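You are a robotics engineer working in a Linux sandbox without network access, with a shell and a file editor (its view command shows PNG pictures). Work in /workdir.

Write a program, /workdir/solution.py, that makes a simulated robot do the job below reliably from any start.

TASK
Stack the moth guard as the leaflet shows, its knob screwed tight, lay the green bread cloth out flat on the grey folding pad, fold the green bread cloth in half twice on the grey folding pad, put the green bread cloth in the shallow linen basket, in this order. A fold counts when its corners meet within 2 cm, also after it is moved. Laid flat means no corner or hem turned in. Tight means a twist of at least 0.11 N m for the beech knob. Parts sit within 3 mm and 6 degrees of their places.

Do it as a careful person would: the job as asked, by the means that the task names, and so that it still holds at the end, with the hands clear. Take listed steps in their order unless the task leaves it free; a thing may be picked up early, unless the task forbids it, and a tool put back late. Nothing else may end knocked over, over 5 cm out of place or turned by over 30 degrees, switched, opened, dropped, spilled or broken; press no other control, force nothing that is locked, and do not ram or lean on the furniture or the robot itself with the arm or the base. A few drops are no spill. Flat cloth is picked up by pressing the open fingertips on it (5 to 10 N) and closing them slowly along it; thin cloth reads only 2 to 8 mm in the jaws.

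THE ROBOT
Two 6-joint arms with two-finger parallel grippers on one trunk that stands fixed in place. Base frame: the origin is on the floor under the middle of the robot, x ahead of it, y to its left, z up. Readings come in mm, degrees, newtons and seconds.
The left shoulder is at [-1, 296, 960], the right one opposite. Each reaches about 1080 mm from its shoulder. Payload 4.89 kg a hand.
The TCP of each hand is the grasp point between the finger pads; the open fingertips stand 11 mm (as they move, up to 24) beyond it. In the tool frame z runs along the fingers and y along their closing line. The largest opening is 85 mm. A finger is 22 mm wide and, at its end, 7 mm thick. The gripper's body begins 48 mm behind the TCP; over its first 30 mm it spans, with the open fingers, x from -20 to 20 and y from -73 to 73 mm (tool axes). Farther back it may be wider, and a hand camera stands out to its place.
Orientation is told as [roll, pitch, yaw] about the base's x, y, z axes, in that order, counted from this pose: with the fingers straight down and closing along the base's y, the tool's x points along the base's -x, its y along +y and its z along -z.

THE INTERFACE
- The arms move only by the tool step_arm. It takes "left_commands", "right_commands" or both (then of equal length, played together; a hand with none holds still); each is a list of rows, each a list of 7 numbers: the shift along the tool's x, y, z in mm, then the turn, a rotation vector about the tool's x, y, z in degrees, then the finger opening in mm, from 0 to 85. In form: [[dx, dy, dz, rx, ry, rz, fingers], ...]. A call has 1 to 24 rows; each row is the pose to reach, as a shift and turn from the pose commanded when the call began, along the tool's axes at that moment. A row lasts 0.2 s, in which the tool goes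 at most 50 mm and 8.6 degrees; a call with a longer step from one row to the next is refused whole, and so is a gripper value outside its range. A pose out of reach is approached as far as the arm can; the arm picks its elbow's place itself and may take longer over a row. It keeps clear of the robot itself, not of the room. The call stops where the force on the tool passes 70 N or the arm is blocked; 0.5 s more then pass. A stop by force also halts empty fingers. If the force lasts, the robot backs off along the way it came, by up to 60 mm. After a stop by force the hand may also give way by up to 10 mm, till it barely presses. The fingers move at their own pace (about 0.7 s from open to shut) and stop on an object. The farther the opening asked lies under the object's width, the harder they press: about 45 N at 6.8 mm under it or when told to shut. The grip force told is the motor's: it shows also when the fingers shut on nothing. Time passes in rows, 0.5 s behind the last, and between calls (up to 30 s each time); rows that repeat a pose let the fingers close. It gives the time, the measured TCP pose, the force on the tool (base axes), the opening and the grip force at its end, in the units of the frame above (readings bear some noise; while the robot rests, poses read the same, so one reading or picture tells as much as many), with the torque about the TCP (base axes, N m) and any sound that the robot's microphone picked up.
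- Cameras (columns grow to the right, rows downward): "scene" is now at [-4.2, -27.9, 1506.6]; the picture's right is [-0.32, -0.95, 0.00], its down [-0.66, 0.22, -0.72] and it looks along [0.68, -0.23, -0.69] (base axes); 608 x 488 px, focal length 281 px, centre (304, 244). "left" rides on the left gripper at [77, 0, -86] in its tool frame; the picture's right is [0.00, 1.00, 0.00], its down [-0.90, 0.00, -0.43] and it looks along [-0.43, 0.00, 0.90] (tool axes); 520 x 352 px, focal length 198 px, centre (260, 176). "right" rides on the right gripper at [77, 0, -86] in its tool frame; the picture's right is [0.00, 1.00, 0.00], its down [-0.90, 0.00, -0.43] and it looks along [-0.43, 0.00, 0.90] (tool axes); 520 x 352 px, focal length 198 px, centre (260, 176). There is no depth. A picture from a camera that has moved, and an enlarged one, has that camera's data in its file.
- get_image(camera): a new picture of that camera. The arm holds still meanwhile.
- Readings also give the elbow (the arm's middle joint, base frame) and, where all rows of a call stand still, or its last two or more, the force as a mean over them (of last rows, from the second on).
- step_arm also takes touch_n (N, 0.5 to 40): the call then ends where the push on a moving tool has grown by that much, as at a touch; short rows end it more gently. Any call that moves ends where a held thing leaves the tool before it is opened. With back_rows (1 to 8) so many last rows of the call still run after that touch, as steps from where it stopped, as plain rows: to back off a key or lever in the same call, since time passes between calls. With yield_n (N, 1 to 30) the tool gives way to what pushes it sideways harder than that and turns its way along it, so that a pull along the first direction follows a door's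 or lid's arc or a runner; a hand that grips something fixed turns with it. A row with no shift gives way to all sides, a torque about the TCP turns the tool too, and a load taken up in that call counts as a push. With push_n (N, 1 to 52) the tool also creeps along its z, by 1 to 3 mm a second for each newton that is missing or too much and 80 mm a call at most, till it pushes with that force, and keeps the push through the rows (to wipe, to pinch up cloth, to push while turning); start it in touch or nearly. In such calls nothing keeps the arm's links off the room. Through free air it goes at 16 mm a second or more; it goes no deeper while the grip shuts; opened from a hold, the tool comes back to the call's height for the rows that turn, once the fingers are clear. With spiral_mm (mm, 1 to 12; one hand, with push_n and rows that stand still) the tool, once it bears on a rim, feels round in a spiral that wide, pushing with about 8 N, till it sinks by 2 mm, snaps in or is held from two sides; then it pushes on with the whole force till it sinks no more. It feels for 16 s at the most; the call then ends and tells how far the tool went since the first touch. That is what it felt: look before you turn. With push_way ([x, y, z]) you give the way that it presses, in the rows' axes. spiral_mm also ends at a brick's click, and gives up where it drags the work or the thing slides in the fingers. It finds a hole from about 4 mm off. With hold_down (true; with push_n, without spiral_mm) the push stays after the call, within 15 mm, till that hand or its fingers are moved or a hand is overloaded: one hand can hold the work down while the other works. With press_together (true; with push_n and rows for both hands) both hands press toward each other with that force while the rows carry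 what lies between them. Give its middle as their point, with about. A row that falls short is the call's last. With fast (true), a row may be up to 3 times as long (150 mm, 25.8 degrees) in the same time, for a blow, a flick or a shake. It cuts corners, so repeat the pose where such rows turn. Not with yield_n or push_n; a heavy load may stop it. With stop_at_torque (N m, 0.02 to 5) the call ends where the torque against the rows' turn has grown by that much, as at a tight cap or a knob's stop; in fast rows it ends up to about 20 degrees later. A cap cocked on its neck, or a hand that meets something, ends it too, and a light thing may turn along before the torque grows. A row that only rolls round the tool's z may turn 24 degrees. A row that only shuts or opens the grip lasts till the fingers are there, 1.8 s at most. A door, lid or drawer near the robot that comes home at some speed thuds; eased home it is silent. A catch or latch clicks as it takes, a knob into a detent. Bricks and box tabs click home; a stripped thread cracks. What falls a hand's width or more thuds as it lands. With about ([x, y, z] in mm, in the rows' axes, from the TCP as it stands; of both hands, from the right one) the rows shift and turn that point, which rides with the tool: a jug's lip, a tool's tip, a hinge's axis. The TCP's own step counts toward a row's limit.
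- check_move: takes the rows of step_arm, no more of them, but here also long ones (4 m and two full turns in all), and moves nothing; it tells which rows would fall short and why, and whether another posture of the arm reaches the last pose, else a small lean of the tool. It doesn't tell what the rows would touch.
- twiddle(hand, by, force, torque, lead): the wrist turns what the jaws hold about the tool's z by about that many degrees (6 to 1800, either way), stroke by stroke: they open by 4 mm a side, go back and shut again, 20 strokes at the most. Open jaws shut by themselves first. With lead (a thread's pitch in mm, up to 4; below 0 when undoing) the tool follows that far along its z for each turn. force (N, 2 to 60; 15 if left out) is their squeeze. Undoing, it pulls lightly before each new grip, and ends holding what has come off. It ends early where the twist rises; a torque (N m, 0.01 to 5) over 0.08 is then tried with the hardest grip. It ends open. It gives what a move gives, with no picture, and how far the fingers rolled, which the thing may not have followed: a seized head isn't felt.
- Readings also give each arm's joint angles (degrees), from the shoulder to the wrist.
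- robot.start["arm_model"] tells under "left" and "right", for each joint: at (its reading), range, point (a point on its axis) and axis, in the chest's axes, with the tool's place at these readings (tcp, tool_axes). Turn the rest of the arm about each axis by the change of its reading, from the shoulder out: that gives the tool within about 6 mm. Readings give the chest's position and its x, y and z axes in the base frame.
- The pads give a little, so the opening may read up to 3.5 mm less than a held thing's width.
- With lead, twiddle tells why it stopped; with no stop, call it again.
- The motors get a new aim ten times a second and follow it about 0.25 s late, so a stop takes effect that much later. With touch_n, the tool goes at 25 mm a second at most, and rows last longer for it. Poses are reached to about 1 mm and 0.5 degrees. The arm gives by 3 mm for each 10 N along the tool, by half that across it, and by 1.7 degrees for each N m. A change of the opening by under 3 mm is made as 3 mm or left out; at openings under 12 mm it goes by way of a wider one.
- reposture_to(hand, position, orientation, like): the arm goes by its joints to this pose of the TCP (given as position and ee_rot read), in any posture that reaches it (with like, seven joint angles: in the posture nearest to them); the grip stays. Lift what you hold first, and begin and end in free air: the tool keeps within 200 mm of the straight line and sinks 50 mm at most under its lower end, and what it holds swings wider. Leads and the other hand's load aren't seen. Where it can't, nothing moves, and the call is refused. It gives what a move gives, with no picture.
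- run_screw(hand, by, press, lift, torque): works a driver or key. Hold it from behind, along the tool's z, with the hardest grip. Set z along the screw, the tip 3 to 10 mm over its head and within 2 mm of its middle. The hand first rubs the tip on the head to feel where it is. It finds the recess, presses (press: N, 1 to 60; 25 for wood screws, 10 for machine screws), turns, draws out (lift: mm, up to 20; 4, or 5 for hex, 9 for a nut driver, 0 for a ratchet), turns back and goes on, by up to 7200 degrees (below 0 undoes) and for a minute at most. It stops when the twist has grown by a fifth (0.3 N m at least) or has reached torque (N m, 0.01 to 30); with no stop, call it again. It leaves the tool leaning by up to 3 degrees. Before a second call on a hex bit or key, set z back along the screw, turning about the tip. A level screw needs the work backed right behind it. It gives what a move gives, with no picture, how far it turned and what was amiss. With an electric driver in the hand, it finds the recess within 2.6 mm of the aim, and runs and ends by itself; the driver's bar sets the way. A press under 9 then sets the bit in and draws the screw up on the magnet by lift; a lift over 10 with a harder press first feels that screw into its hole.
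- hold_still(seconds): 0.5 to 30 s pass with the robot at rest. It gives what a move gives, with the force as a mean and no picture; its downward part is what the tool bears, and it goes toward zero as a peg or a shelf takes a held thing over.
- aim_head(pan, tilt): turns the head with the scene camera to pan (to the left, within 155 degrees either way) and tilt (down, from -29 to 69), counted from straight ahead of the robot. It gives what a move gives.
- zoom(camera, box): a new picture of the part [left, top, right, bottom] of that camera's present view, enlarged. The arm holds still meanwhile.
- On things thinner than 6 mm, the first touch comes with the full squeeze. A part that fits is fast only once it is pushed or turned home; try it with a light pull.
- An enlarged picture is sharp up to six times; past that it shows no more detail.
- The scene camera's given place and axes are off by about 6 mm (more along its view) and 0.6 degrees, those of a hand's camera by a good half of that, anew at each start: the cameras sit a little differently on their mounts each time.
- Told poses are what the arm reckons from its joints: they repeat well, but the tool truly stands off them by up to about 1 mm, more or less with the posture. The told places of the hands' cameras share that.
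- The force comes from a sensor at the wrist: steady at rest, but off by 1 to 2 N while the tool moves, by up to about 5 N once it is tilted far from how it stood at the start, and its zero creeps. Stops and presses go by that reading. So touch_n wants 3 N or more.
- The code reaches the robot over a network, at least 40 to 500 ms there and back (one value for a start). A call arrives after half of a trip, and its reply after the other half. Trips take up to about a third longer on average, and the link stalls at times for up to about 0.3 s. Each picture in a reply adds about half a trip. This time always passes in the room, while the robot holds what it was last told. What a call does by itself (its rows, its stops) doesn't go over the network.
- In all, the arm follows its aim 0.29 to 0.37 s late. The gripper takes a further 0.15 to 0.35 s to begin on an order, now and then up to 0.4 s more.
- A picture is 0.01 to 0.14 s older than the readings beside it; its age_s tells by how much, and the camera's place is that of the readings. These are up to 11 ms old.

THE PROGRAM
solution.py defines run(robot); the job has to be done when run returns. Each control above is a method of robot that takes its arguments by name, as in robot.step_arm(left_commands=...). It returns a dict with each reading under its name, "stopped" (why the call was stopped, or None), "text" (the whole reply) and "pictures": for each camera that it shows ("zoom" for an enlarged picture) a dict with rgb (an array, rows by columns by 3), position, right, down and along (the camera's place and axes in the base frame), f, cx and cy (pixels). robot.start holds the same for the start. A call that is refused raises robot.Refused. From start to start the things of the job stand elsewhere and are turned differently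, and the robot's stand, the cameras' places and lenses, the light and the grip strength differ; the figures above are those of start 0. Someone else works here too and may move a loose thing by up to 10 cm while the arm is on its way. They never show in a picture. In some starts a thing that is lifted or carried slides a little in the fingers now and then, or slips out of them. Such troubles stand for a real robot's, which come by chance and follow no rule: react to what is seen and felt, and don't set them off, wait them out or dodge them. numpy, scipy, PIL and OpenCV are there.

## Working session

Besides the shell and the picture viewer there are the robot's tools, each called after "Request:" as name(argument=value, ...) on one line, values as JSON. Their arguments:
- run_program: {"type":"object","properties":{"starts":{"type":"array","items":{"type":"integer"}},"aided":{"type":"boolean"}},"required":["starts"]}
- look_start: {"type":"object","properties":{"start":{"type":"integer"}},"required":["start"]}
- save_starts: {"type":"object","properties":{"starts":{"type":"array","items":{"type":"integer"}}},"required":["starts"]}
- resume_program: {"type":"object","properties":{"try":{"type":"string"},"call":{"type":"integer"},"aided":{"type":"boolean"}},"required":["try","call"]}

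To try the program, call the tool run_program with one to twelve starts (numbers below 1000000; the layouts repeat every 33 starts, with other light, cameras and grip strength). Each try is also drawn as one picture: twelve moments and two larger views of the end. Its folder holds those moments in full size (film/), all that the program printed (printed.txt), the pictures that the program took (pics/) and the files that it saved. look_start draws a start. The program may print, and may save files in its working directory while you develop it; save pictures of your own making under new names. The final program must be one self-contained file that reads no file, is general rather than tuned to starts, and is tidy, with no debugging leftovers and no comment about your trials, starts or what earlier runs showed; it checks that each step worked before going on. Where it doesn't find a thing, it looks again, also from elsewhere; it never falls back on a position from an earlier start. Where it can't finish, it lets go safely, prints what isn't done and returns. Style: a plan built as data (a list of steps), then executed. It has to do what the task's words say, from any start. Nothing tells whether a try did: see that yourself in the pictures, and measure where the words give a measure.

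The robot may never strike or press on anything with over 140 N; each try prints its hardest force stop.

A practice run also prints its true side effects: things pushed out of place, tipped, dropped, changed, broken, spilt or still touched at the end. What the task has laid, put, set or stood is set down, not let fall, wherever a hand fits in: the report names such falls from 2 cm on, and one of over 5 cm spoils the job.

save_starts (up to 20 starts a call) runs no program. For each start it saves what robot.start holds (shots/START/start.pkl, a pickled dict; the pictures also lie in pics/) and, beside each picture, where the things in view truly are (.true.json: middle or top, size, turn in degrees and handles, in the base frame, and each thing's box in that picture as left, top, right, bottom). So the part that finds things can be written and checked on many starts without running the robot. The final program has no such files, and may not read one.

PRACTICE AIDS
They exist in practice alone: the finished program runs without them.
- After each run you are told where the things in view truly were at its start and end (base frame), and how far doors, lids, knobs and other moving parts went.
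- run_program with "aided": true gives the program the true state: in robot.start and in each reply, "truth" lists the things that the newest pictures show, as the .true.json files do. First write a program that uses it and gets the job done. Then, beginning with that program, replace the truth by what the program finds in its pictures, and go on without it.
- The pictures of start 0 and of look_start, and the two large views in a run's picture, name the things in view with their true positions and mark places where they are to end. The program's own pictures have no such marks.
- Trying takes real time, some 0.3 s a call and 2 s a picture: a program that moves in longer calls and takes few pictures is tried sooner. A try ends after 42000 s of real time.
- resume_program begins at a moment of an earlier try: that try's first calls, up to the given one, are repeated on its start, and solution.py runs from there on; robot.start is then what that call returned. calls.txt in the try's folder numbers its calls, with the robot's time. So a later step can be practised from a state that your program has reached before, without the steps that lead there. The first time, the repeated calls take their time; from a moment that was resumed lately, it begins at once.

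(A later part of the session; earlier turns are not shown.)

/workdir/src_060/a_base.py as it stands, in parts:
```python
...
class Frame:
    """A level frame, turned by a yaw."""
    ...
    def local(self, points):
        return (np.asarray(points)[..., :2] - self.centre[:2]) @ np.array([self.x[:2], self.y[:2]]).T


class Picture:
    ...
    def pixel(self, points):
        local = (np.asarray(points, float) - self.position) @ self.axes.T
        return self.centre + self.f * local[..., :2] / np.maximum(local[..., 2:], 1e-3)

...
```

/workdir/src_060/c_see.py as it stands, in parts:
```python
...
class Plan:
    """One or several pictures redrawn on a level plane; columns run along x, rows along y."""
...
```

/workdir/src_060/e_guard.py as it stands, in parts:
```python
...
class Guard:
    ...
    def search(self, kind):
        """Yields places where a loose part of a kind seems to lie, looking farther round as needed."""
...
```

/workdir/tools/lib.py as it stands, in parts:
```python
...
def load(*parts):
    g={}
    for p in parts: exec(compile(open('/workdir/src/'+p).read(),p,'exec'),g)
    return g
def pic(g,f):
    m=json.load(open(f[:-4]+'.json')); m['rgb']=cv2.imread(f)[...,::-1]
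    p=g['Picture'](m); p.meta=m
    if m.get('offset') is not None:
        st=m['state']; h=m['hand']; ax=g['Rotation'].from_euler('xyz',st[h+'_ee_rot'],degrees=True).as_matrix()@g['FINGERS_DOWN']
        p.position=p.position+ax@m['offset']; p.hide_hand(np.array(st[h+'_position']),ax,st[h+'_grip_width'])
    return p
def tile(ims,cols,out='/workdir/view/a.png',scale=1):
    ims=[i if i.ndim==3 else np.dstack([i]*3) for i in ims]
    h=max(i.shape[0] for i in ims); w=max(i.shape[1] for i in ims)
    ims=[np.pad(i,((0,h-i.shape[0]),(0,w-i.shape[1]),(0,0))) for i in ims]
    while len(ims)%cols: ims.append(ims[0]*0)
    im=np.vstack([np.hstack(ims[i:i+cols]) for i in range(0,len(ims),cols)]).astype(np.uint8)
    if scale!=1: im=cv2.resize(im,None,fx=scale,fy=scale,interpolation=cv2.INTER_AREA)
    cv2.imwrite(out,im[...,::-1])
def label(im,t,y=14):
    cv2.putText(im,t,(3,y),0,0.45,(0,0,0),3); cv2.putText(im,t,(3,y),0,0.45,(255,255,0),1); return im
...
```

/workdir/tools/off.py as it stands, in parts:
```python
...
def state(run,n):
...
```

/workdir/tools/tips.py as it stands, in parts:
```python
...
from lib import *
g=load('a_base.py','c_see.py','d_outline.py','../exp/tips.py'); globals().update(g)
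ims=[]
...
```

View /workdir/view/a.png

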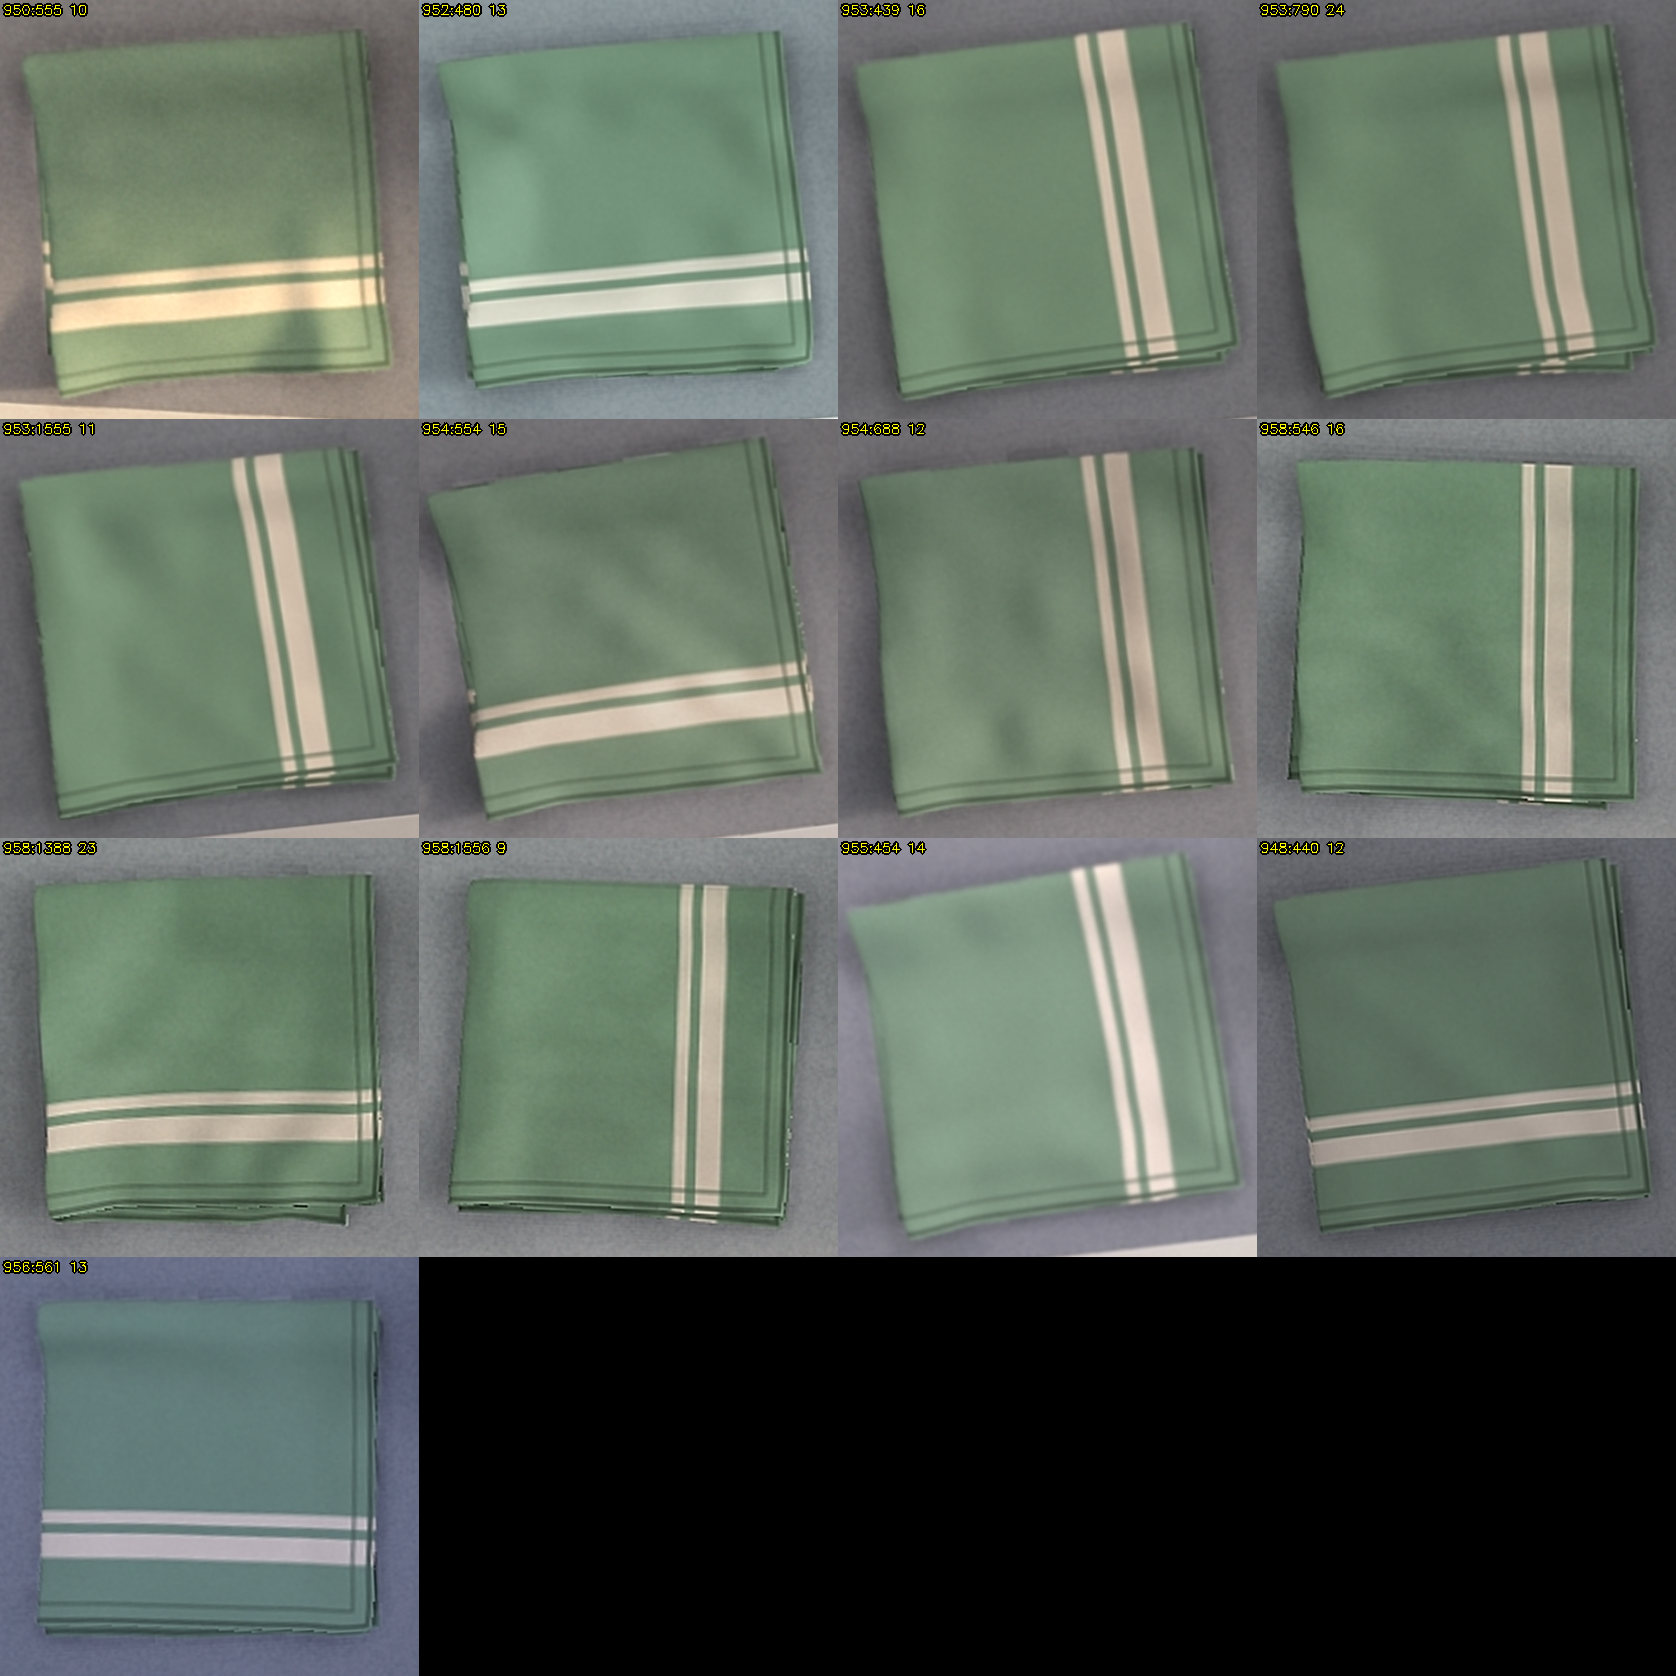

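```bash
cd /workdir && cat tools/pairs.py; cat tools/db.py; python3 tools/pairs.py 062 2>&1 | tail -30
```

```text
import sys,glob,re
for a in sys.argv[1:]:
  for d in sorted(glob.glob(f'runs/{a}_start*')):
    L=open(d+'/log.txt').read().split('\n'); F=[]
    for i,l in enumerate(L):
        if 'FOLD 4' in l and 'true' in L[i+1]: F.append((int(l.split('|')[1]),l.split('est ')[1].split()[0],L[i+1].split('true')[1].split()[0],L[i+1].split('true')[1].split(None,1)[1]))
    e=[l for l in L if '.edge' in l]
    for p,q in zip(F,F[1:]):
        if q[0]-p[0] in (17,18): print(d[5:8],d[-3:],e[-1].split()[-1],'pad',p[1],p[2],'basket',q[1],q[2],q[3])
import sys,re; sys.path.insert(0,'tools')
from lib import *
g=load('a_base.py'); globals().update(g)
o=[]
for a in sys.argv[1:]:
  for d in sorted(glob.glob(f'runs/{a}_*')):
    l=open(d+'/state.txt').readlines()[-1]; m=re.search(r"'edge':_fr\(np.array\((\[.*?\])\),([-\d.e]+)",l)
    if not m: continue
    E=Frame(np.array(eval(m[1])),float(m[2])); R=[r for r in map(json.loads,open(d+'/calls.jsonl')) if 'left_position' in r]
    for r in R:
        L,P=E.local(r['left_position']),E.local(r['right_position'])
        if r['opt'].get('touch_n')==4 and L[0]<-50 and r['left_grip_width']<8 and abs(r['right_grip_width']-70)<3:
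            o.append(f"{L[0]:.0f},{L[1]:.0f}/{P[0]:.0f},{P[1]:.0f} l{r['right_ee_rot'][1]:.0f} y{r['right_ee_rot'][2]-E.yaw:.0f}")
print(' | '.join(o))
062 905 [48,48] pad 8 8 basket 8 9 [[2,2],[1,-5],[-2,-0],[-1,3]]
062 906 [48,48] pad 11 9 basket 14 10 [[5,1],[-2,-3],[-1,1],[-1,2]]
062 909 [48,48] pad 8 8 basket 13 7 [[-2,1],[0,1],[3,0],[-2,-2]]
062 910 [48,48] pad 13 10 basket 19 11 [[4,2],[-2,-7],[-3,3],[0,2]]
062 912 [48,48] pad 11 8 basket 15 7 [[-2,1],[1,-1],[3,1],[-1,-2]]
062 914 [48,48] pad 18 20 basket 18 18 [[8,10],[-6,0],[-1,-5],[-1,-6]]
062 916 [48,48] pad 10 9 basket 9 8 [[3,3],[-1,-4],[-3,-1],[1,1]]
062 917 [48,48] pad 10 10 basket 17 11 [[-1,-1],[-4,4],[-0,-6],[5,2]]
062 918 [48,48] pad 7 14 basket 13 14 [[-2,-1],[0,-3],[7,5],[-6,-1]]
062 977 [48,48] pad 24 21 basket 14 20 [[-7,-7],[7,3],[0,1],[0,2]]
```

```bash
cd /workdir && cat exp/log.py; cat src/dev.py; cat tools/lib.py
```

```text
# ---- dev logging round the real program
import os as _os, traceback as _tb
_START=int(_os.getcwd().split('start')[-1]) if 'start' in _os.getcwd() else -1
print=lambda *a:say('##',*[str(x)[:140] for x in a])
_G={}
def _wrapm(cls,name,after):
    f=getattr(cls,name)
    def g(self,*a,**k):
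        r=f(self,*a,**k)
        try: after(self,r,*a)
        except Miss: raise
        except Exception as e: say('logerr',name,repr(e)[:60]) if 'truth' in _G['room'].body.state else None
        return r
    setattr(cls,name,g)
def _near(b,name,p):
    t=truth(b,name)
    return min(t,key=lambda t:norm((np.array(t.get('centre',t.get('top')))-p)[:2])) if t else None
def _cl(self,r,kind,c,*a):
    t=_near(self.body,kind.name,c); e=None if r[0] is None else (r[0]-t['centre'])[:2]
    if e is None or norm(e)>2.5 or t['tilt']>2 or r[1] is not None: say('look',kind.name[-4:],e,'tilt',t['tilt'],r[1])
def _rod(self,r,*a):
    t=truth(self.body,'moth guard foot')[0]; say('.rod',(self.rod-t['centre'])[:2],'tip',self.tip-t['foot_top_z'][1],'tilt',t['tilt'])
def _scan(self,r,*a): say('.scan',a,self.rod[:2],' '.join(f"{p.kind.name[-4]}{p.score:.2f}" for p in self.loose))
_wrapm(Guard,'close_look',_cl); _wrapm(Guard,'sight_rod',_rod); _wrapm(Guard,'scan',_scan)
_wrapm(Guard,'grasp',lambda s,r,k,*a:say('.grasp',r[2]-s.room.z,s.body.width('left')-2*k.radius*s.scale))
_wrapm(Guard,'shift',lambda s,r,k,b,*a:say('shift',k.name[-4:],*a))
_wrapm(Guard,'stack',lambda s,r,k:say('.top',len(s.stacked),s.top-s.base,s.scale))
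def _knob(s,r):
    b=s.body; zoom_at(b,'scene',b.scene,at_height(s.rod,s.top-70),150); say('GUARD done')
    k,f=truth(b,'beech knob')[0],truth(b,'moth guard foot')[0]; say('.knob',k['foot_top_z'][0]-f['foot_top_z'][1],np.array(k['centre'])-f['centre'])
_wrapm(Guard,'screw_knob',_knob)
_wrapm(Guard,'tighten',lambda s,r,k:say('tighten',r,s.body.state['left_moment'][2],k))
def _room(s,r,b): _G['room']=s
_wrapm(Room,'__init__',_room)
def _sv(s,r): say('.offset',*s.body.camera_offset.values()); say('.grey folding pad',s.pad.centre); say('.PAD',s.pad.yaw); say('.basket',s.basket.centre)
_wrapm(Room,'survey',_sv); _wrapm(Room,'sweep',lambda s,r,*a:say('.SWEEP'))
_wrapm(Room,'see_basket',lambda s,r,*a:say('.see_basket',r,s.basket.centre,s.basket.yaw,s.basket.half,s.basket.score))
_wrapm(Cloth,'feel_edge',lambda s,r:(_G.update(C=s),say('.edge',s.room.pad.local(s.edge.centre),s.edge.yaw-s.room.pad.yaw,s.room.pad.half,list(s.lean.values()))))
def T3(C):
    c=np.array(truth(C.body,'green bread cloth')[0]['own_corners']); return np.c_[C.edge.local(c),c[:,2]-C.room.z]
def snap(s,tag,z=250):
    t=truth(s.body,'green bread cloth')
    if not t: return say(tag)
    t=t[0]; c=np.array(t['own_corners'])
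    say(tag,*[f"{h[0]}{np.argmin(np.linalg.norm(c-s.tip(h),axis=1))}/{np.linalg.norm(c-s.tip(h),axis=1).min():.0f}" for h in HANDS if s.body.opening[h]==0])
_wrapm(Spreader,'take_lowest',lambda s,r,*a:snap(s,f'took {s.span():.0f}',350))
_wrapm(Spreader,'stretch',lambda s,r,*a:snap(s,f'str {s.span():.0f}',250))
def _lo(s,r,*a):
    c=np.array(truth(s.body,'green bread cloth')[0]['own_corners']); say('.tip',(r-c[np.argmin(c[:,2])]).round())
_wrapm(Spreader,'sight_lowest',_lo)
def _q(q): return (q.sides.round(),'sk%.0f bl%.0f rg%.0f'%(q.skew,q.blunt.max(),q.ragged))
def _fl(s,r,o):
    q=Quad(o,s.edge.yaw); t=truth(s.body,'green bread cloth')
    say('FLAT' if r<s.BLUNT else 'open',t[0]['lies_open'] if t else '',*((q.blunt.round(),*(_q(q)+(min(q.hems),) if r>99 else ()),'z',T3(s)[[np.argmin(np.linalg.norm(T3(s)[:,:2]-s.edge.local(c),axis=1)) for c in q.corners],2].round() if t else '') if o.area>90000 else ()))
_wrapm(Spreader,'bluntness',_fl); _wrapm(Spreader,'smooth',lambda s,r,*a:say('smooth'))
_tt=turned_thing
def turned_thing(*a):
    r=_tt(*a); say('knobfit',r[0],r[2][2]); return r
_sc=sheet_length
def sheet_length(*a):
    r=_sc(*a); say('cover %.0f'%(r or 0)); return r
def _mf(s,r,q,n):
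    say('FOLD',n,'est %.0f'%r,*_q(q))
    c=T3(s); d=np.linalg.norm(c[:,None]-c,axis=-1)[np.triu_indices(4,1)]
    say('   true',np.sort(d)[:2].round() if n==2 else round(d.max()),(c-c.mean(0)*(n==4))[:,:2].round())
_wrapm(Folder,'misfit',_mf)
_wrapm(Cloth,'swivel',lambda s,r,m,a,*_:say('swivel',round(a)))
_wrapm(Spreader,'take_hem',lambda s,r,o:say('hem',r))
_wrapm(Cloth,'clamp',lambda s,r,a,*_:say('.clamp',[s.body.width(h) for h in a]))
_nc=near_corner
def near_corner(p,guess,yaw,side):
    r=_nc(p,guess,yaw,side); C=_G['C']
    if truth(C.body,'green bread cloth'):
        d=T3(C)[:,:2]-C.edge.local(r); say('.corner',side,(C.edge.local(r)-C.edge.local(guess)).round(),d[(np.linalg.norm(d,axis=1)<40)&(T3(C)[:,2]<30)].round())
    return r
_run=run
def run(robot):
    try: _run(robot)
    except Exception: say('CRASH',_tb.format_exc()[-700:])
def _ser(v):
    if isinstance(v,np.ndarray): return f"np.array({v.tolist()})"
    if isinstance(v,Kind): return {FOOT:'FOOT',RING:'RING',CAPSULE:'CAPSULE',KNOB:'KNOB'}[v]
    if isinstance(v,Part): return "Part(%s)"%','.join(map(_ser,v))
    if isinstance(v,Frame): return f"_fr({_ser(v.centre)},{float(v.yaw)},{getattr(v,'half',0)})"
    if isinstance(v,dict): return "{%s}"%','.join(f"{k!r}:{_ser(x)}" for k,x in v.items() if k not in('room','body'))
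    if isinstance(v,(list,tuple)): return "[%s]"%','.join(map(_ser,v))
    return repr(v.item() if isinstance(v,np.generic) else v)
def _fr(c,y,h):
    f=Frame(c,y); f.half=h; f.score=1; return f
_wrapm(Guard,'__init__',lambda s,r,*a:_G.update(G=s)); _wrapm(Cloth,'__init__',lambda s,r,*a:_G.update(C=s))
_c1=Body.call
def _dump(self,name,**k):
    if 'C' in _G:
        s=_ser([vars(_G['room']),vars(_G['G']),vars(_G['C']),dict(camera_offset=self.camera_offset,opening=self.opening)])
        if s!=_G.get('last'): _G['last']=s; open('state.txt','a').write(f"{_N[0]} {s}\n")
    return _c1(self,name,**k)
Body.call=_dump

# ---- dev helpers
import time as _time, json as _json
_T0=_time.time()
def _fmt(x):
    if isinstance(x,(np.ndarray,list,tuple)):
        try: return str(np.round(np.array(x,float),1).tolist()).replace(' ','').replace('.0,',',').replace('.0]',']')
        except Exception: return str(x)
    if isinstance(x,(float,np.floating)): return f"{x:.2f}"
    return str(x)
def say(*a):
    with open('log.txt','a') as f: f.write(f"[{_time.time()-_T0:4.0f}|{_N[0]}|{_N[1]:.0f}s] "+' '.join(_fmt(x) for x in a)+'\n')
_N=[0,0.0]
_call=Body.call
def _logged(self,name,**kw):
    r=_call(self,name,**kw)
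    _N[0]+=1; _N[1]=self.state.get('time_s',0)
    rec={'n':_N[0],'name':name,'opt':{k:v for k,v in kw.items() if 'commands' not in k}}
    rec.update({k:v for k,v in r.items() if k not in('pictures','text')})
    with open('calls.jsonl','a') as f: f.write(_json.dumps(rec,default=lambda o:np.asarray(o).tolist())+'\n')
    for t in {t['name'] for t in r.get('truth') or []}: _SEEN[t]=[x for x in r['truth'] if x['name']==t]
    for k,p in r['pictures'].items():
        nm=f"p{_N[0]:03d}_{kw.get('camera',k)[0]}{'z' if k=='zoom' else ''}"
        cv2.imwrite(nm+'.png',np.ascontiguousarray(p['rgb'][...,::-1]))
        meta={a:b for a,b in p.items() if a!='rgb'}; meta['truth']=r.get('truth'); meta['offset']=self.camera_offset.get(kw.get('camera')); meta['hand']=kw.get('camera'); meta['state']={a:b for a,b in self.state.items() if a.startswith(('left_','right_'))}
        _json.dump(meta,open(nm+'.json','w'),default=lambda o:np.asarray(o).tolist())
    if r['stopped'] and 'asked' not in r['stopped']: say('STOP',name,r['stopped'][:150])
    for k,v in r.items():
        if 'out of reach' in k or 'itself' in k: say('SHORT',k[:30],str(v)[:110])
    return r
Body.call=_logged
_SEEN={}
def truth(b,name):
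    t=[t for t in b.state.get('truth',[]) if t['name']==name]
    if t: _SEEN[name]=t
    return t or _SEEN.get(name,[])
def brief(b,h,tag=''):
    s=b.state
    say(tag,h[0],'p',s[h+'_position'],'F',s[h+'_wrist_force'],'w',s[h+'_grip_width'],'gf',s[h+'_grip_force'],[l[:70] for l in s['text'].split('\n') if not l.startswith(('left_','right_','chest','head','time_s','left joints','right joints','taken','stopped in','stops so'))])
def cloth(b,tag=''):
    for t in truth(b,'green bread cloth'):
        c=np.array(t['own_corners'])
        say(tag,'open',t['lies_open'],'top',t['top_z'],c,'sides',[int(norm(c[i]-c[(i+1)%4])) for i in range(4)])
        return c
def zoom_at(b,cam,ref,p,half):
    c=ref.pixel(p); h=ref.f*half/((np.array(p)-ref.position)@ref.axes[2]); asp=ref.size[0]/ref.size[1]
    box=[c[0]-h*asp,c[1]-h,c[0]+h*asp,c[1]+h]
    box=[float(np.clip(v,0,ref.size[i%2])) for i,v in enumerate(box)]
    return Picture(b.call('zoom',camera=cam,box=box)['pictures']['zoom'])
def true_pad(b):
    f=truth(b,'moth guard foot')[0]; z0=f['foot_top_z'][0]-8.5
    p=truth(b,'grey folding pad')
    if p: return np.array(p[0]['top']),p[0]['yaw']+90
    t=truth(b,'moth guard board')[0]; yaw=t['yaw']+90
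    return at_height(np.array(t['centre'])+heading(yaw)*45-heading(yaw+90)*346,z0),yaw
_init=Body.__init__
def _init2(self,robot):
    for h in HANDS+("scene",):
        if h not in robot.start['pictures']: robot.start['pictures'][h]=robot.get_image(camera=h)['pictures'][h]
    _init(self,robot)
Body.__init__=_init2
import json,glob,os,sys,pickle
import numpy as np, cv2
def load(*parts):
    g={}
    for p in parts: exec(compile(open('/workdir/src/'+p).read(),p,'exec'),g)
    return g
def pic(g,f):
    m=json.load(open(f[:-4]+'.json')); m['rgb']=cv2.imread(f)[...,::-1]
    p=g['Picture'](m); p.meta=m
    if m.get('offset') is not None:
        st=m['state']; h=m['hand']; ax=g['Rotation'].from_euler('xyz',st[h+'_ee_rot'],degrees=True).as_matrix()@g['FINGERS_DOWN']
        p.position=p.position+ax@m['offset']; p.hide_hand(np.array(st[h+'_position']),ax,st[h+'_grip_width'])
    return p
def tile(ims,cols,out='/workdir/view/a.png',scale=1):
    ims=[i if i.ndim==3 else np.dstack([i]*3) for i in ims]
    h=max(i.shape[0] for i in ims); w=max(i.shape[1] for i in ims)
    ims=[np.pad(i,((0,h-i.shape[0]),(0,w-i.shape[1]),(0,0))) for i in ims]
    while len(ims)%cols: ims.append(ims[0]*0)
    im=np.vstack([np.hstack(ims[i:i+cols]) for i in range(0,len(ims),cols)]).astype(np.uint8)
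    if scale!=1: im=cv2.resize(im,None,fx=scale,fy=scale,interpolation=cv2.INTER_AREA)
    cv2.imwrite(out,im[...,::-1])
def label(im,t,y=14):
    cv2.putText(im,t,(3,y),0,0.45,(0,0,0),3); cv2.putText(im,t,(3,y),0,0.45,(255,255,0),1); return im
def things(s):
    T={}
    for c in ['scene','left','right']:
        for x in json.load(open(f'/workdir/shots/{s%33}/pics/000_{c}.true.json'))['things']:
            T[(x['name'],tuple(x.get('centre',x.get('top'))))]=x
    o={}
    for k,x in T.items(): o.setdefault(k[0],[]).append(x)
    return o
```

```bash
cd /workdir && cat > tools/endpic.py <<'E'
import sys,re; sys.path.insert(0,'tools')
from lib import *
g=load('a_base.py','c_see.py'); globals().update(g)
ims=[]
for a in sys.argv[1:]:
    r,x,y,z=a.split(':'); d='runs/'+r.replace('_','_start')
    f=max(glob.glob(d+'/pics/*zoom.png'),key=lambda f:int(f.split('/')[-1].split('_')[0]))
    pl=Plan(pic(g,f),np.array([float(x),float(y),float(z)]),50,0.25); ims.append(label(np.ascontiguousarray(pl.rgb.transpose(1,0,2)[::-1,::-1]),r))
tile(ims,4)
E
rm -f view/a.png; python3 tools/endpic.py 063_950:660:-660:757 063_952:725:-495:757 063_953:788:-497:762 063_955:874:-484:742; grep -n "def look" -A22 src/a_base.py; grep -n "def sweep" -A14 src/b_room.py; grep -n "def view" -A14 src/b_room.py
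```

```text
325:    def look(self, camera, point=None, radius=None):
326-        """A new picture, enlarged round a point if one is given."""
327-        whole = self.scene
328-        if camera in HANDS:
329-            p, axes = self.pose(camera)
330-            whole = copy.copy(self.first[camera][0])
331-            whole.position, whole.axes = self.camera(camera, (p, axes))
332-        if point is None:
333-            picture = Picture(self.call("get_image", camera=camera)["pictures"][camera])
334-        else:
335-            picture = Picture(self.call("zoom", camera=camera, box=whole.box(point, radius))["pictures"]["zoom"])
336-        if camera in HANDS:
337-            picture.position += axes @ self.camera_offset[camera]
338-            picture.hide_hand(p, axes, self.width(camera))
339-        return picture
73:    def sweep(self, point, height=450):
74-        """Two enlarged pictures from one place of the right hand's camera that together show the whole pad."""
75-        body, pictures = self.body, []
76-        stances = [tool_axes(self.pad.yaw, lean) for lean in (-8, 12)]
77-        stances = [(body.camera("right", (np.zeros(3), axes))[0], axes) for axes in stances]
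78-        eye = point - 95 * self.pad.x + height * UP
79-        for camera, axes in 2 * stances:
80-            eye = body.reach["right"].nearest(eye - camera, axes, 8) + camera
81-        for (camera, axes), ahead in zip(stances, (-135, 100)):
82-            self.hop("right", eye - camera, axes, 85)
83-            pictures.append(body.look("right", point + ahead * self.pad.x, 195))
84-        return pictures
85-
86-    def green_heaps(self, picture, near, half):
87-        """The middles of green patches on the table, the largest first."""
60:    def view(self, hand, point, distance, radius=None, leans=(-6, 4, -16, 14, -26, 24, -38, 36), yaws=range(-180, 180, 30)):
61-        """A picture of a point from as nearly above as the hand gets."""
62-        poses = []
63-        for lean in leans:
64-            for yaw in yaws:
65-                axes = tool_axes(yaw, lean)
66-                camera = self.body.camera(hand, (np.zeros(3), axes))[0]
67-                pose = point - distance * (axes @ unit([-0.115, 0, 1])) - camera, axes
68-                cost = abs(lean + 6) + 0.08 * self.twist(hand, pose) - 10 * min(0, self.ease(hand, [pose], 85) - 8)
69-                poses.append((cost, pose))
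70-        self.hop(hand, *min(poses, key=lambda option: option[0])[1], 85)
71-        return self.body.look(hand, point, radius) if radius else self.body.look(hand)
72-
73-    def sweep(self, point, height=450):
74-        """Two enlarged pictures from one place of the right hand's camera that together show the whole pad."""
```

View /workdir/view/a.png

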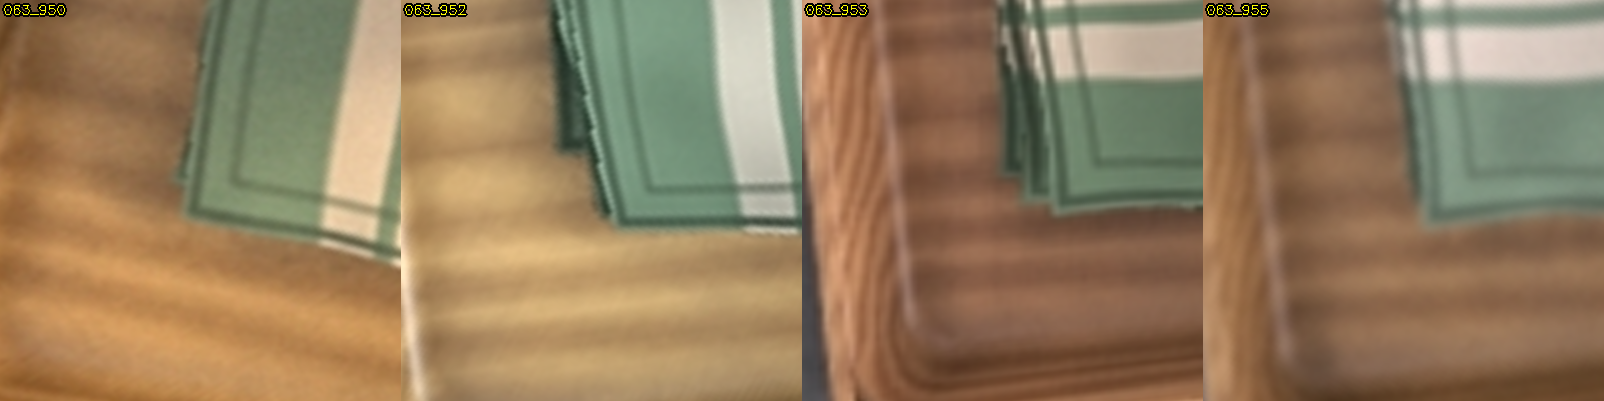

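```bash
cd /workdir && cat tools/foldstat.py; python3 tools/foldstat.py 059 060 062 2>&1 | tail -50
```

```text
import sys,re; sys.path.insert(0,'tools')
from lib import *
g=load('a_base.py'); globals().update(g)
# per fold: lean, overhang in jaws, top minus bottom (x,y) per side
np.set_printoptions(linewidth=200)
f=lambda v:','.join(f'{x:.0f}' for x in np.atleast_1d(v))
out={1:[],2:[]}
for d in sorted(sum((glob.glob(f'runs/{a}_*') for a in sys.argv[1:]),[])):
    l=open(d+'/state.txt').readlines()[-1]; m=re.search(r"'edge':_fr\(np.array\((\[.*?\])\),([-\d.e]+)",l)
    if not m: continue
    E=Frame(np.array(eval(m[1])),float(m[2])); lean=eval(re.search(r"'lean':(\{.*?\})",l)[1])
    R={r['n']:r for r in map(json.loads,open(d+'/calls.jsonl'))}
    def C(n):
        c=np.array([t for t in R[n]['truth'] if 'own_corners' in t][0]['own_corners']); return np.c_[E.local(c),c[:,2]-E.centre[2]]
    def H(n,h):
        ax=Rotation.from_euler('xyz',R[n][h+'_ee_rot'],degrees=True).as_matrix()@FINGERS_DOWN; p=np.array(R[n][h+'_position'])+24*ax[:,2]; return np.r_[E.local(p),p[2]-E.centre[2]]
    n0=None
    for l in open(d+'/log.txt'):
        if '.clamp' in l: n0=int(l.split('|')[1]) if ',' in l else None
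        if 'FOLD' in l and n0 and 15<int(l.split('|')[1])-n0<20:
            n=int(l.split('|')[1]); k=int(l.split('FOLD')[1].split()[0])//2; a,b,c,e=C(n0-2),C(n0+2),C(n-6),C(n)
            top=np.argsort(a[:,0])[:2]; bot=np.argsort(a[:,0])[2:]; s=f'{d[-3:]}:{n} '
            ov=lambda i,h:norm((b[i]-H(n0+2,h))[[0,2]])
            if k==1:
                top=top[np.argsort(-a[top,1])]; bot=bot[np.argsort(-a[bot,1])]
                for i,j,h in zip(top,bot,HANDS): s+=f'| {h[0]} l{lean[h]} o{-a[i,0]:.0f}>{ov(i,h):.0f} in{abs(b[i,1]-H(n0+2,h)[1]):.0f} hb{H(n-6,h)[0]-c[j,0]:.0f} ht{H(n-6,h)[0]-e[i,0]:.0f} E {f((e[i]-e[j])[:2])} '
            else:
                top=top[np.argsort(e[top,2])]; bot=bot[np.argsort(a[bot,2])]; h='right'
                s+=f'l{lean[h]} o{f(-a[top,0])}>{f([ov(i,h) for i in top])} trail {f((a[bot[1]]-a[bot[0]])[:2])}>{f((e[bot[1]]-e[bot[0]])[:2])} top {f((e[top[1]]-e[top[0]])[:2])} hb{f(H(n-6,h)[0]-c[bot,0])} ht{H(n-6,h)[0]-e[top,0].mean():.0f} E {f((e[top].mean(0)-e[bot].mean(0))[:2])} max {np.linalg.norm(e[:,None]-e,axis=-1).max():.0f}'
            out[k].append(s); n0=None
for k in out: print('\n'.join(out[k])); print()
885:340 | l l48 o14>12 in16 hb9 ht17 E -7,-7 | r l48 o12>13 in12 hb27 ht13 E 15,-8 
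886:610 | l l48 o13>11 in19 hb10 ht18 E -7,-7 | r l48 o14>15 in15 hb28 ht15 E 13,-10 
887:411 | l l48 o11>15 in16 hb8 ht20 E -12,-8 | r l48 o16>14 in17 hb27 ht17 E 10,-13 
888:495 | l l48 o17>13 in22 hb8 ht22 E -12,-5 | r l48 o12>13 in16 hb28 ht18 E 11,-8 
888:735 | l l48 o14>10 in21 hb9 ht18 E -9,3 | r l48 o14>14 in14 hb30 ht22 E 8,-5 
889:382 | l l48 o12>11 in15 hb11 ht21 E -10,-10 | r l48 o14>12 in13 hb28 ht12 E 15,-10 
890:362 | l l48 o13>12 in17 hb6 ht21 E -13,-6 | r l48 o12>16 in13 hb28 ht16 E 12,-10 
893:560 | l l48 o14>11 in15 hb7 ht18 E -9,-4 | r l36 o13>15 in11 hb29 ht18 E 11,-5 
908:350 | l l48 o13>10 in17 hb8 ht16 E -8,-6 | r l42 o14>17 in12 hb27 ht18 E 9,-6 
911:362 | l l48 o13>12 in15 hb7 ht20 E -12,-9 | r l32 o13>13 in14 hb26 ht16 E 10,-9 
905:143 | l l48 o15>13 in17 hb13 ht20 E -7,-5 | r l48 o12>12 in16 hb24 ht15 E 9,-8 
906:265 | l l48 o16>13 in17 hb11 ht23 E -10,-7 | r l48 o14>14 in14 hb28 ht18 E 10,-6 
909:152 | l l48 o13>12 in20 hb13 ht18 E -5,-4 | r l42 o13>14 in13 hb28 ht20 E 10,-6 
910:157 | l l48 o15>15 in16 hb10 ht22 E -11,-8 | r l48 o13>14 in16 hb29 ht18 E 11,-9 
912:153 | l l48 o16>14 in17 hb14 ht19 E -5,-5 | r l48 o11>12 in13 hb47 ht39 E 9,-6 
914:287 | l l48 o14>11 in18 hb14 ht15 E -1,-0 | r l48 o15>16 in11 hb30 ht19 E 11,-6 
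916:234 | l l48 o13>13 in17 hb14 ht18 E -3,-4 | r l48 o15>14 in14 hb26 ht20 E 8,-6 
917:252 | l l48 o13>12 in15 hb9 ht21 E -11,-4 | r l45 o15>15 in10 hb27 ht15 E 11,-8 
918:156 | l l48 o19>10 in27 hb21 ht17 E 4,2 | r l48 o14>18 in14 hb28 ht23 E 6,3 
977:188 | l l48 o15>14 in15 hb18 ht26 E -9,-10 | r l39 o12>15 in16 hb30 ht19 E 10,-10 

870:493 l48 o18,10>19,14 trail 5,18>-2,13 top 9,0 hb26,28 ht21 E 6,-5 max 19
871:467 l48 o6,11>19,15 trail 8,16>1,4 top 7,-2 hb25,25 ht20 E 4,-1 max 11
872:427 l48 o10,12>19,17 trail 9,12>-0,2 top 6,-11 hb27,26 ht22 E 4,-3 max 14
873:379 l48 o17,17>17,19 trail -2,3>13,-17 top -1,-3 hb25,12 ht18 E 1,-14 max 25
873:926 l48 o11,16>17,19 trail -2,8>14,-10 top -4,2 hb26,11 ht18 E -0,-3 max 17
874:857 l48 o14,13>22,23 trail 2,10>5,-3 top 1,3 hb25,20 ht26 E -4,6 max 12
876:457 l42 o17,15>21,20 trail 7,5>0,-2 top 3,-6 hb28,26 ht23 E 4,-2 max 9
877:426 l45 o17,13>21,19 trail 4,8>3,-4 top 4,-6 hb27,23 ht21 E 4,-4 max 12
878:399 l32 o9,18>19,23 trail 8,7>-1,-1 top -12,14 hb29,30 ht25 E 5,-3 max 18
878:550 l32 o24,21>33,34 trail 6,5>8,-13 top 2,-5 hb30,23 ht33 E -7,-3 max 15
878:757 l32 o9,20>19,25 trail 8,5>-3,1 top -13,16 hb26,30 ht26 E 2,2 max 20
879:758 l48 o13,12>15,18 trail 5,8>16,-18 top -0,-5 hb25,9 ht15 E 2,-10 max 24
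879:939 l48 o14,13>21,18 trail 3,7>3,1 top 6,-4 hb25,23 ht24 E 1,2 max 10
880:516 l48 o14,15>20,20 trail 6,10>10,-13 top -0,-1 hb25,15 ht20 E -0,-3 max 17
881:420 l48 o17,12>19,18 trail 3,5>2,-5 top 5,-6 hb26,23 ht21 E 3,-8 max 16
882:542 l48 o17,9>21,16 trail -12,-9>1,1 top 7,-10 hb23,22 ht21 E 0,-0 max 12
883:394 l48 o14,14>17,19 trail 5,5>2,-3 top -5,8 hb24,22 ht22 E 1,0 max 9
884:396 l42 o22,19>23,24 trail 6,10>2,-1 top 2,-5 hb24,22 ht27 E -4,6 max 12
885:378 l48 o17,10>18,13 trail 8,15>2,1 top 7,-6 hb23,20 ht22 E -1,-0 max 9
886:648 l48 o15,15>24,20 trail 10,13>0,0 top 6,-6 hb23,23 ht24 E -2,6 max 10
887:449 l48 o18,12>20,16 trail 14,9>-2,-2 top 5,-8 hb21,24 ht23 E -2,4 max 14
888:533 l48 o8,17>24,20 trail 8,11>2,-0 top 8,-18 hb23,21 ht26 E -4,2 max 24
888:773 l48 o14,18>22,21 trail 4,10>3,1 top 2,-8 hb23,20 ht24 E -3,3 max 12
889:420 l48 o14,5>16,13 trail 11,16>1,-0 top 0,-5 hb46,45 ht40 E 6,19 max 23
890:400 l48 o13,15>32,25 trail 11,12>1,-1 top 7,-19 hb24,22 ht33 E -11,8 max 23
893:598 l36 o17,15>24,20 trail 4,12>2,-1 top 7,-13 hb28,27 ht29 E -1,3 max 15
908:388 l42 o17,11>20,16 trail 6,9>-1,1 top 4,-7 hb23,24 ht23 E -0,-1 max 8
911:400 l32 o19,10>22,18 trail 9,9>1,-1 top 7,-7 hb28,27 ht25 E 1,2 max 10
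```

```bash
cd /workdir; cat > tools/trailpics.py <<'E'
import sys,re; sys.path.insert(0,'tools')
from lib import *
g=load('a_base.py','c_see.py','d_outline.py'); globals().update(g)
def cases(runs):
  for d in sorted(sum((glob.glob(f'runs/{a}_*') for a in runs),[])):
    if not os.path.exists(d+'/state.txt'): continue
    l=open(d+'/state.txt').readlines()[-1]; m=re.search(r"'edge':_fr\(np.array\((\[.*?\])\),([-\d.e]+)",l)
    if not m: continue
    E=Frame(np.array(eval(m[1])),float(m[2])); n0=None
    for l in open(d+'/log.txt'):
        if '.clamp' in l: n0=int(l.split('|')[1]) if ',' in l else None
        if 'FOLD 4' in l and n0:
            n=int(l.split('|')[1]); fs=[f'{d}/p{k:03d}_r.png' for k in range(n0,n) if os.path.exists(f'{d}/p{k:03d}_r.png')]; n0=None
            if len(fs)>=2: yield d,E,n,fs[-2:]
def corners(p): return np.array([t for t in p.meta['truth'] if 'own_corners' in t][0]['own_corners'])
if __name__=='__main__':
  ims=[]
  for d,E,n,fs in list(cases(sys.argv[1:]))[3:5]:
    for f in fs:
        p=pic(g,f); im=cv2.resize(np.where(p.free[...,None],p.rgb,p.rgb//2+60).astype(np.uint8),None,fx=1.4,fy=1.4); c=corners(p)
        for q in p.pixel(c): cv2.circle(im,tuple(map(int,q*1.4)),4,(255,0,0),1)
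        low=c[np.argsort(c[:,2])[:2]].mean(0); print(f,E.local(p.position)-E.local(low),p.position[2]-low[2],(c[:,2]-E.centre[2]).round())
        ims.append(label(im,f[-14:]))
  tile(ims,2)
E
rm -f view/a.png; python3 tools/trailpics.py 059; grep -n "class Picture" -A48 src/a_base.py;  grep -n "class Frame" -A18 src/a_base.py
```

```text
runs/059_start873/p369_r.png [-16.9191633 -65.2822369] 147.7498648950641 [83. 86.  1.  1.]
runs/059_start873/p372_r.png [-50.84186018 -72.48546538] 133.44986489506402 [69. 72.  1.  1.]
runs/059_start873/p916_r.png [-12.58840287 -70.03293683] 145.2505719999408 [85.  6.  0. 83.]
runs/059_start873/p919_r.png [-53.40021216 -63.75921896] 130.35494498506876 [70.  6.  0. 67.]
96:class Picture:
97-    """A camera picture with its pinhole model."""
98-
99-    def __init__(self, data):
100-        self.rgb = np.ascontiguousarray(data["rgb"])
101-        self.position = np.array(data["position"], float)
102-        self.axes = np.array([unit(data[k]) for k in ("right", "down", "along")])
103-        self.f = float(data["f"])
104-        self.centre = np.array([data["cx"], data["cy"]], float) - 0.5
105-        self.size = np.array(self.rgb.shape[1::-1])
106-        self.free = np.ones(self.rgb.shape[:2], bool)
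107-
108-    def pixel(self, points):
109-        local = (np.asarray(points, float) - self.position) @ self.axes.T
110-        return self.centre + self.f * local[..., :2] / np.maximum(local[..., 2:], 1e-3)
111-
112-    def box(self, point, radius):
113-        """The part of the picture that shows a ball."""
114-        sight = unit(point - self.position)
115-        marks = self.pixel([point + s * radius * unit(np.cross(sight, a)) for a in self.axes[:2] for s in (1, -1)])
116-        size = self.size * np.clip((np.ptp(marks, axis=0) / self.size).max(), 1 / 6, 0.98)
117-        corner = np.clip((marks.min(0) + marks.max(0) - size) / 2, 0, self.size - size)
118-        return [round(float(v)) for v in (*corner, *(corner + size))]
119-
120-    def hide_hand(self, p, axes, opening):
121-        """Marks the pixels that the camera's own gripper covers."""
122-        half, tip = opening / 2, finger_length(opening)
123-        blocks = [(12, [(half - 1, tip + 1), (half + 8, tip + 1), (half - 1, tip - 40), (half + 9, tip - 40)]),
124-                  (19, [(half + 2, tip - 24), (half + 16, tip - 24), (half - 6, tip - 44), (8, -56), (73, -56)]),
125-                  (20, [(0, -46), (40, -46), (0, -70), (73, -70)])]
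126-        covered = np.zeros(self.free.shape, np.uint8)
127-        for depth, outline in blocks:
128-            for side in (1, -1):
129-                corners = np.array([(x, side * y, z) for y, z in outline for x in (depth, -depth)])
130-                cv2.fillConvexPoly(covered, cv2.convexHull(self.pixel(p + corners @ axes.T).astype(np.int32)), 1)
131-        self.free = covered == 0
132-
133-
134-# ---------------------------------------------------------------- the arms
135-
136-class Reach:
137-    """Inverse kinematics of one arm in the posture that it starts in."""
138-
139-    def __init__(self, model, chest):
140-        point, axis = np.array(model["point"], float), np.array(model["axis"], float)
141-        self.base = point[0] + chest
142-        self.range = np.array(model["range"], float)
143-        across = unit(axis[1])
144-        flat = lambda v: v - across * (v @ across)
82:class Frame:
83-    """A level frame, turned by a yaw."""
84-
85-    def __init__(self, centre, yaw):
86-        self.centre, self.yaw = centre, yaw
87-        self.x, self.y = heading(yaw), heading(yaw + 90)
88-
89-    def at(self, x, y, z=0.0):
90-        return self.centre + x * self.x + y * self.y + z * UP
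91-
92-    def local(self, points):
93-        return (np.asarray(points)[..., :2] - self.centre[:2]) @ np.array([self.x[:2], self.y[:2]]).T
94-
95-
96-class Picture:
97-    """A camera picture with its pinhole model."""
98-
99-    def __init__(self, data):
100-        self.rgb = np.ascontiguousarray(data["rgb"])
```

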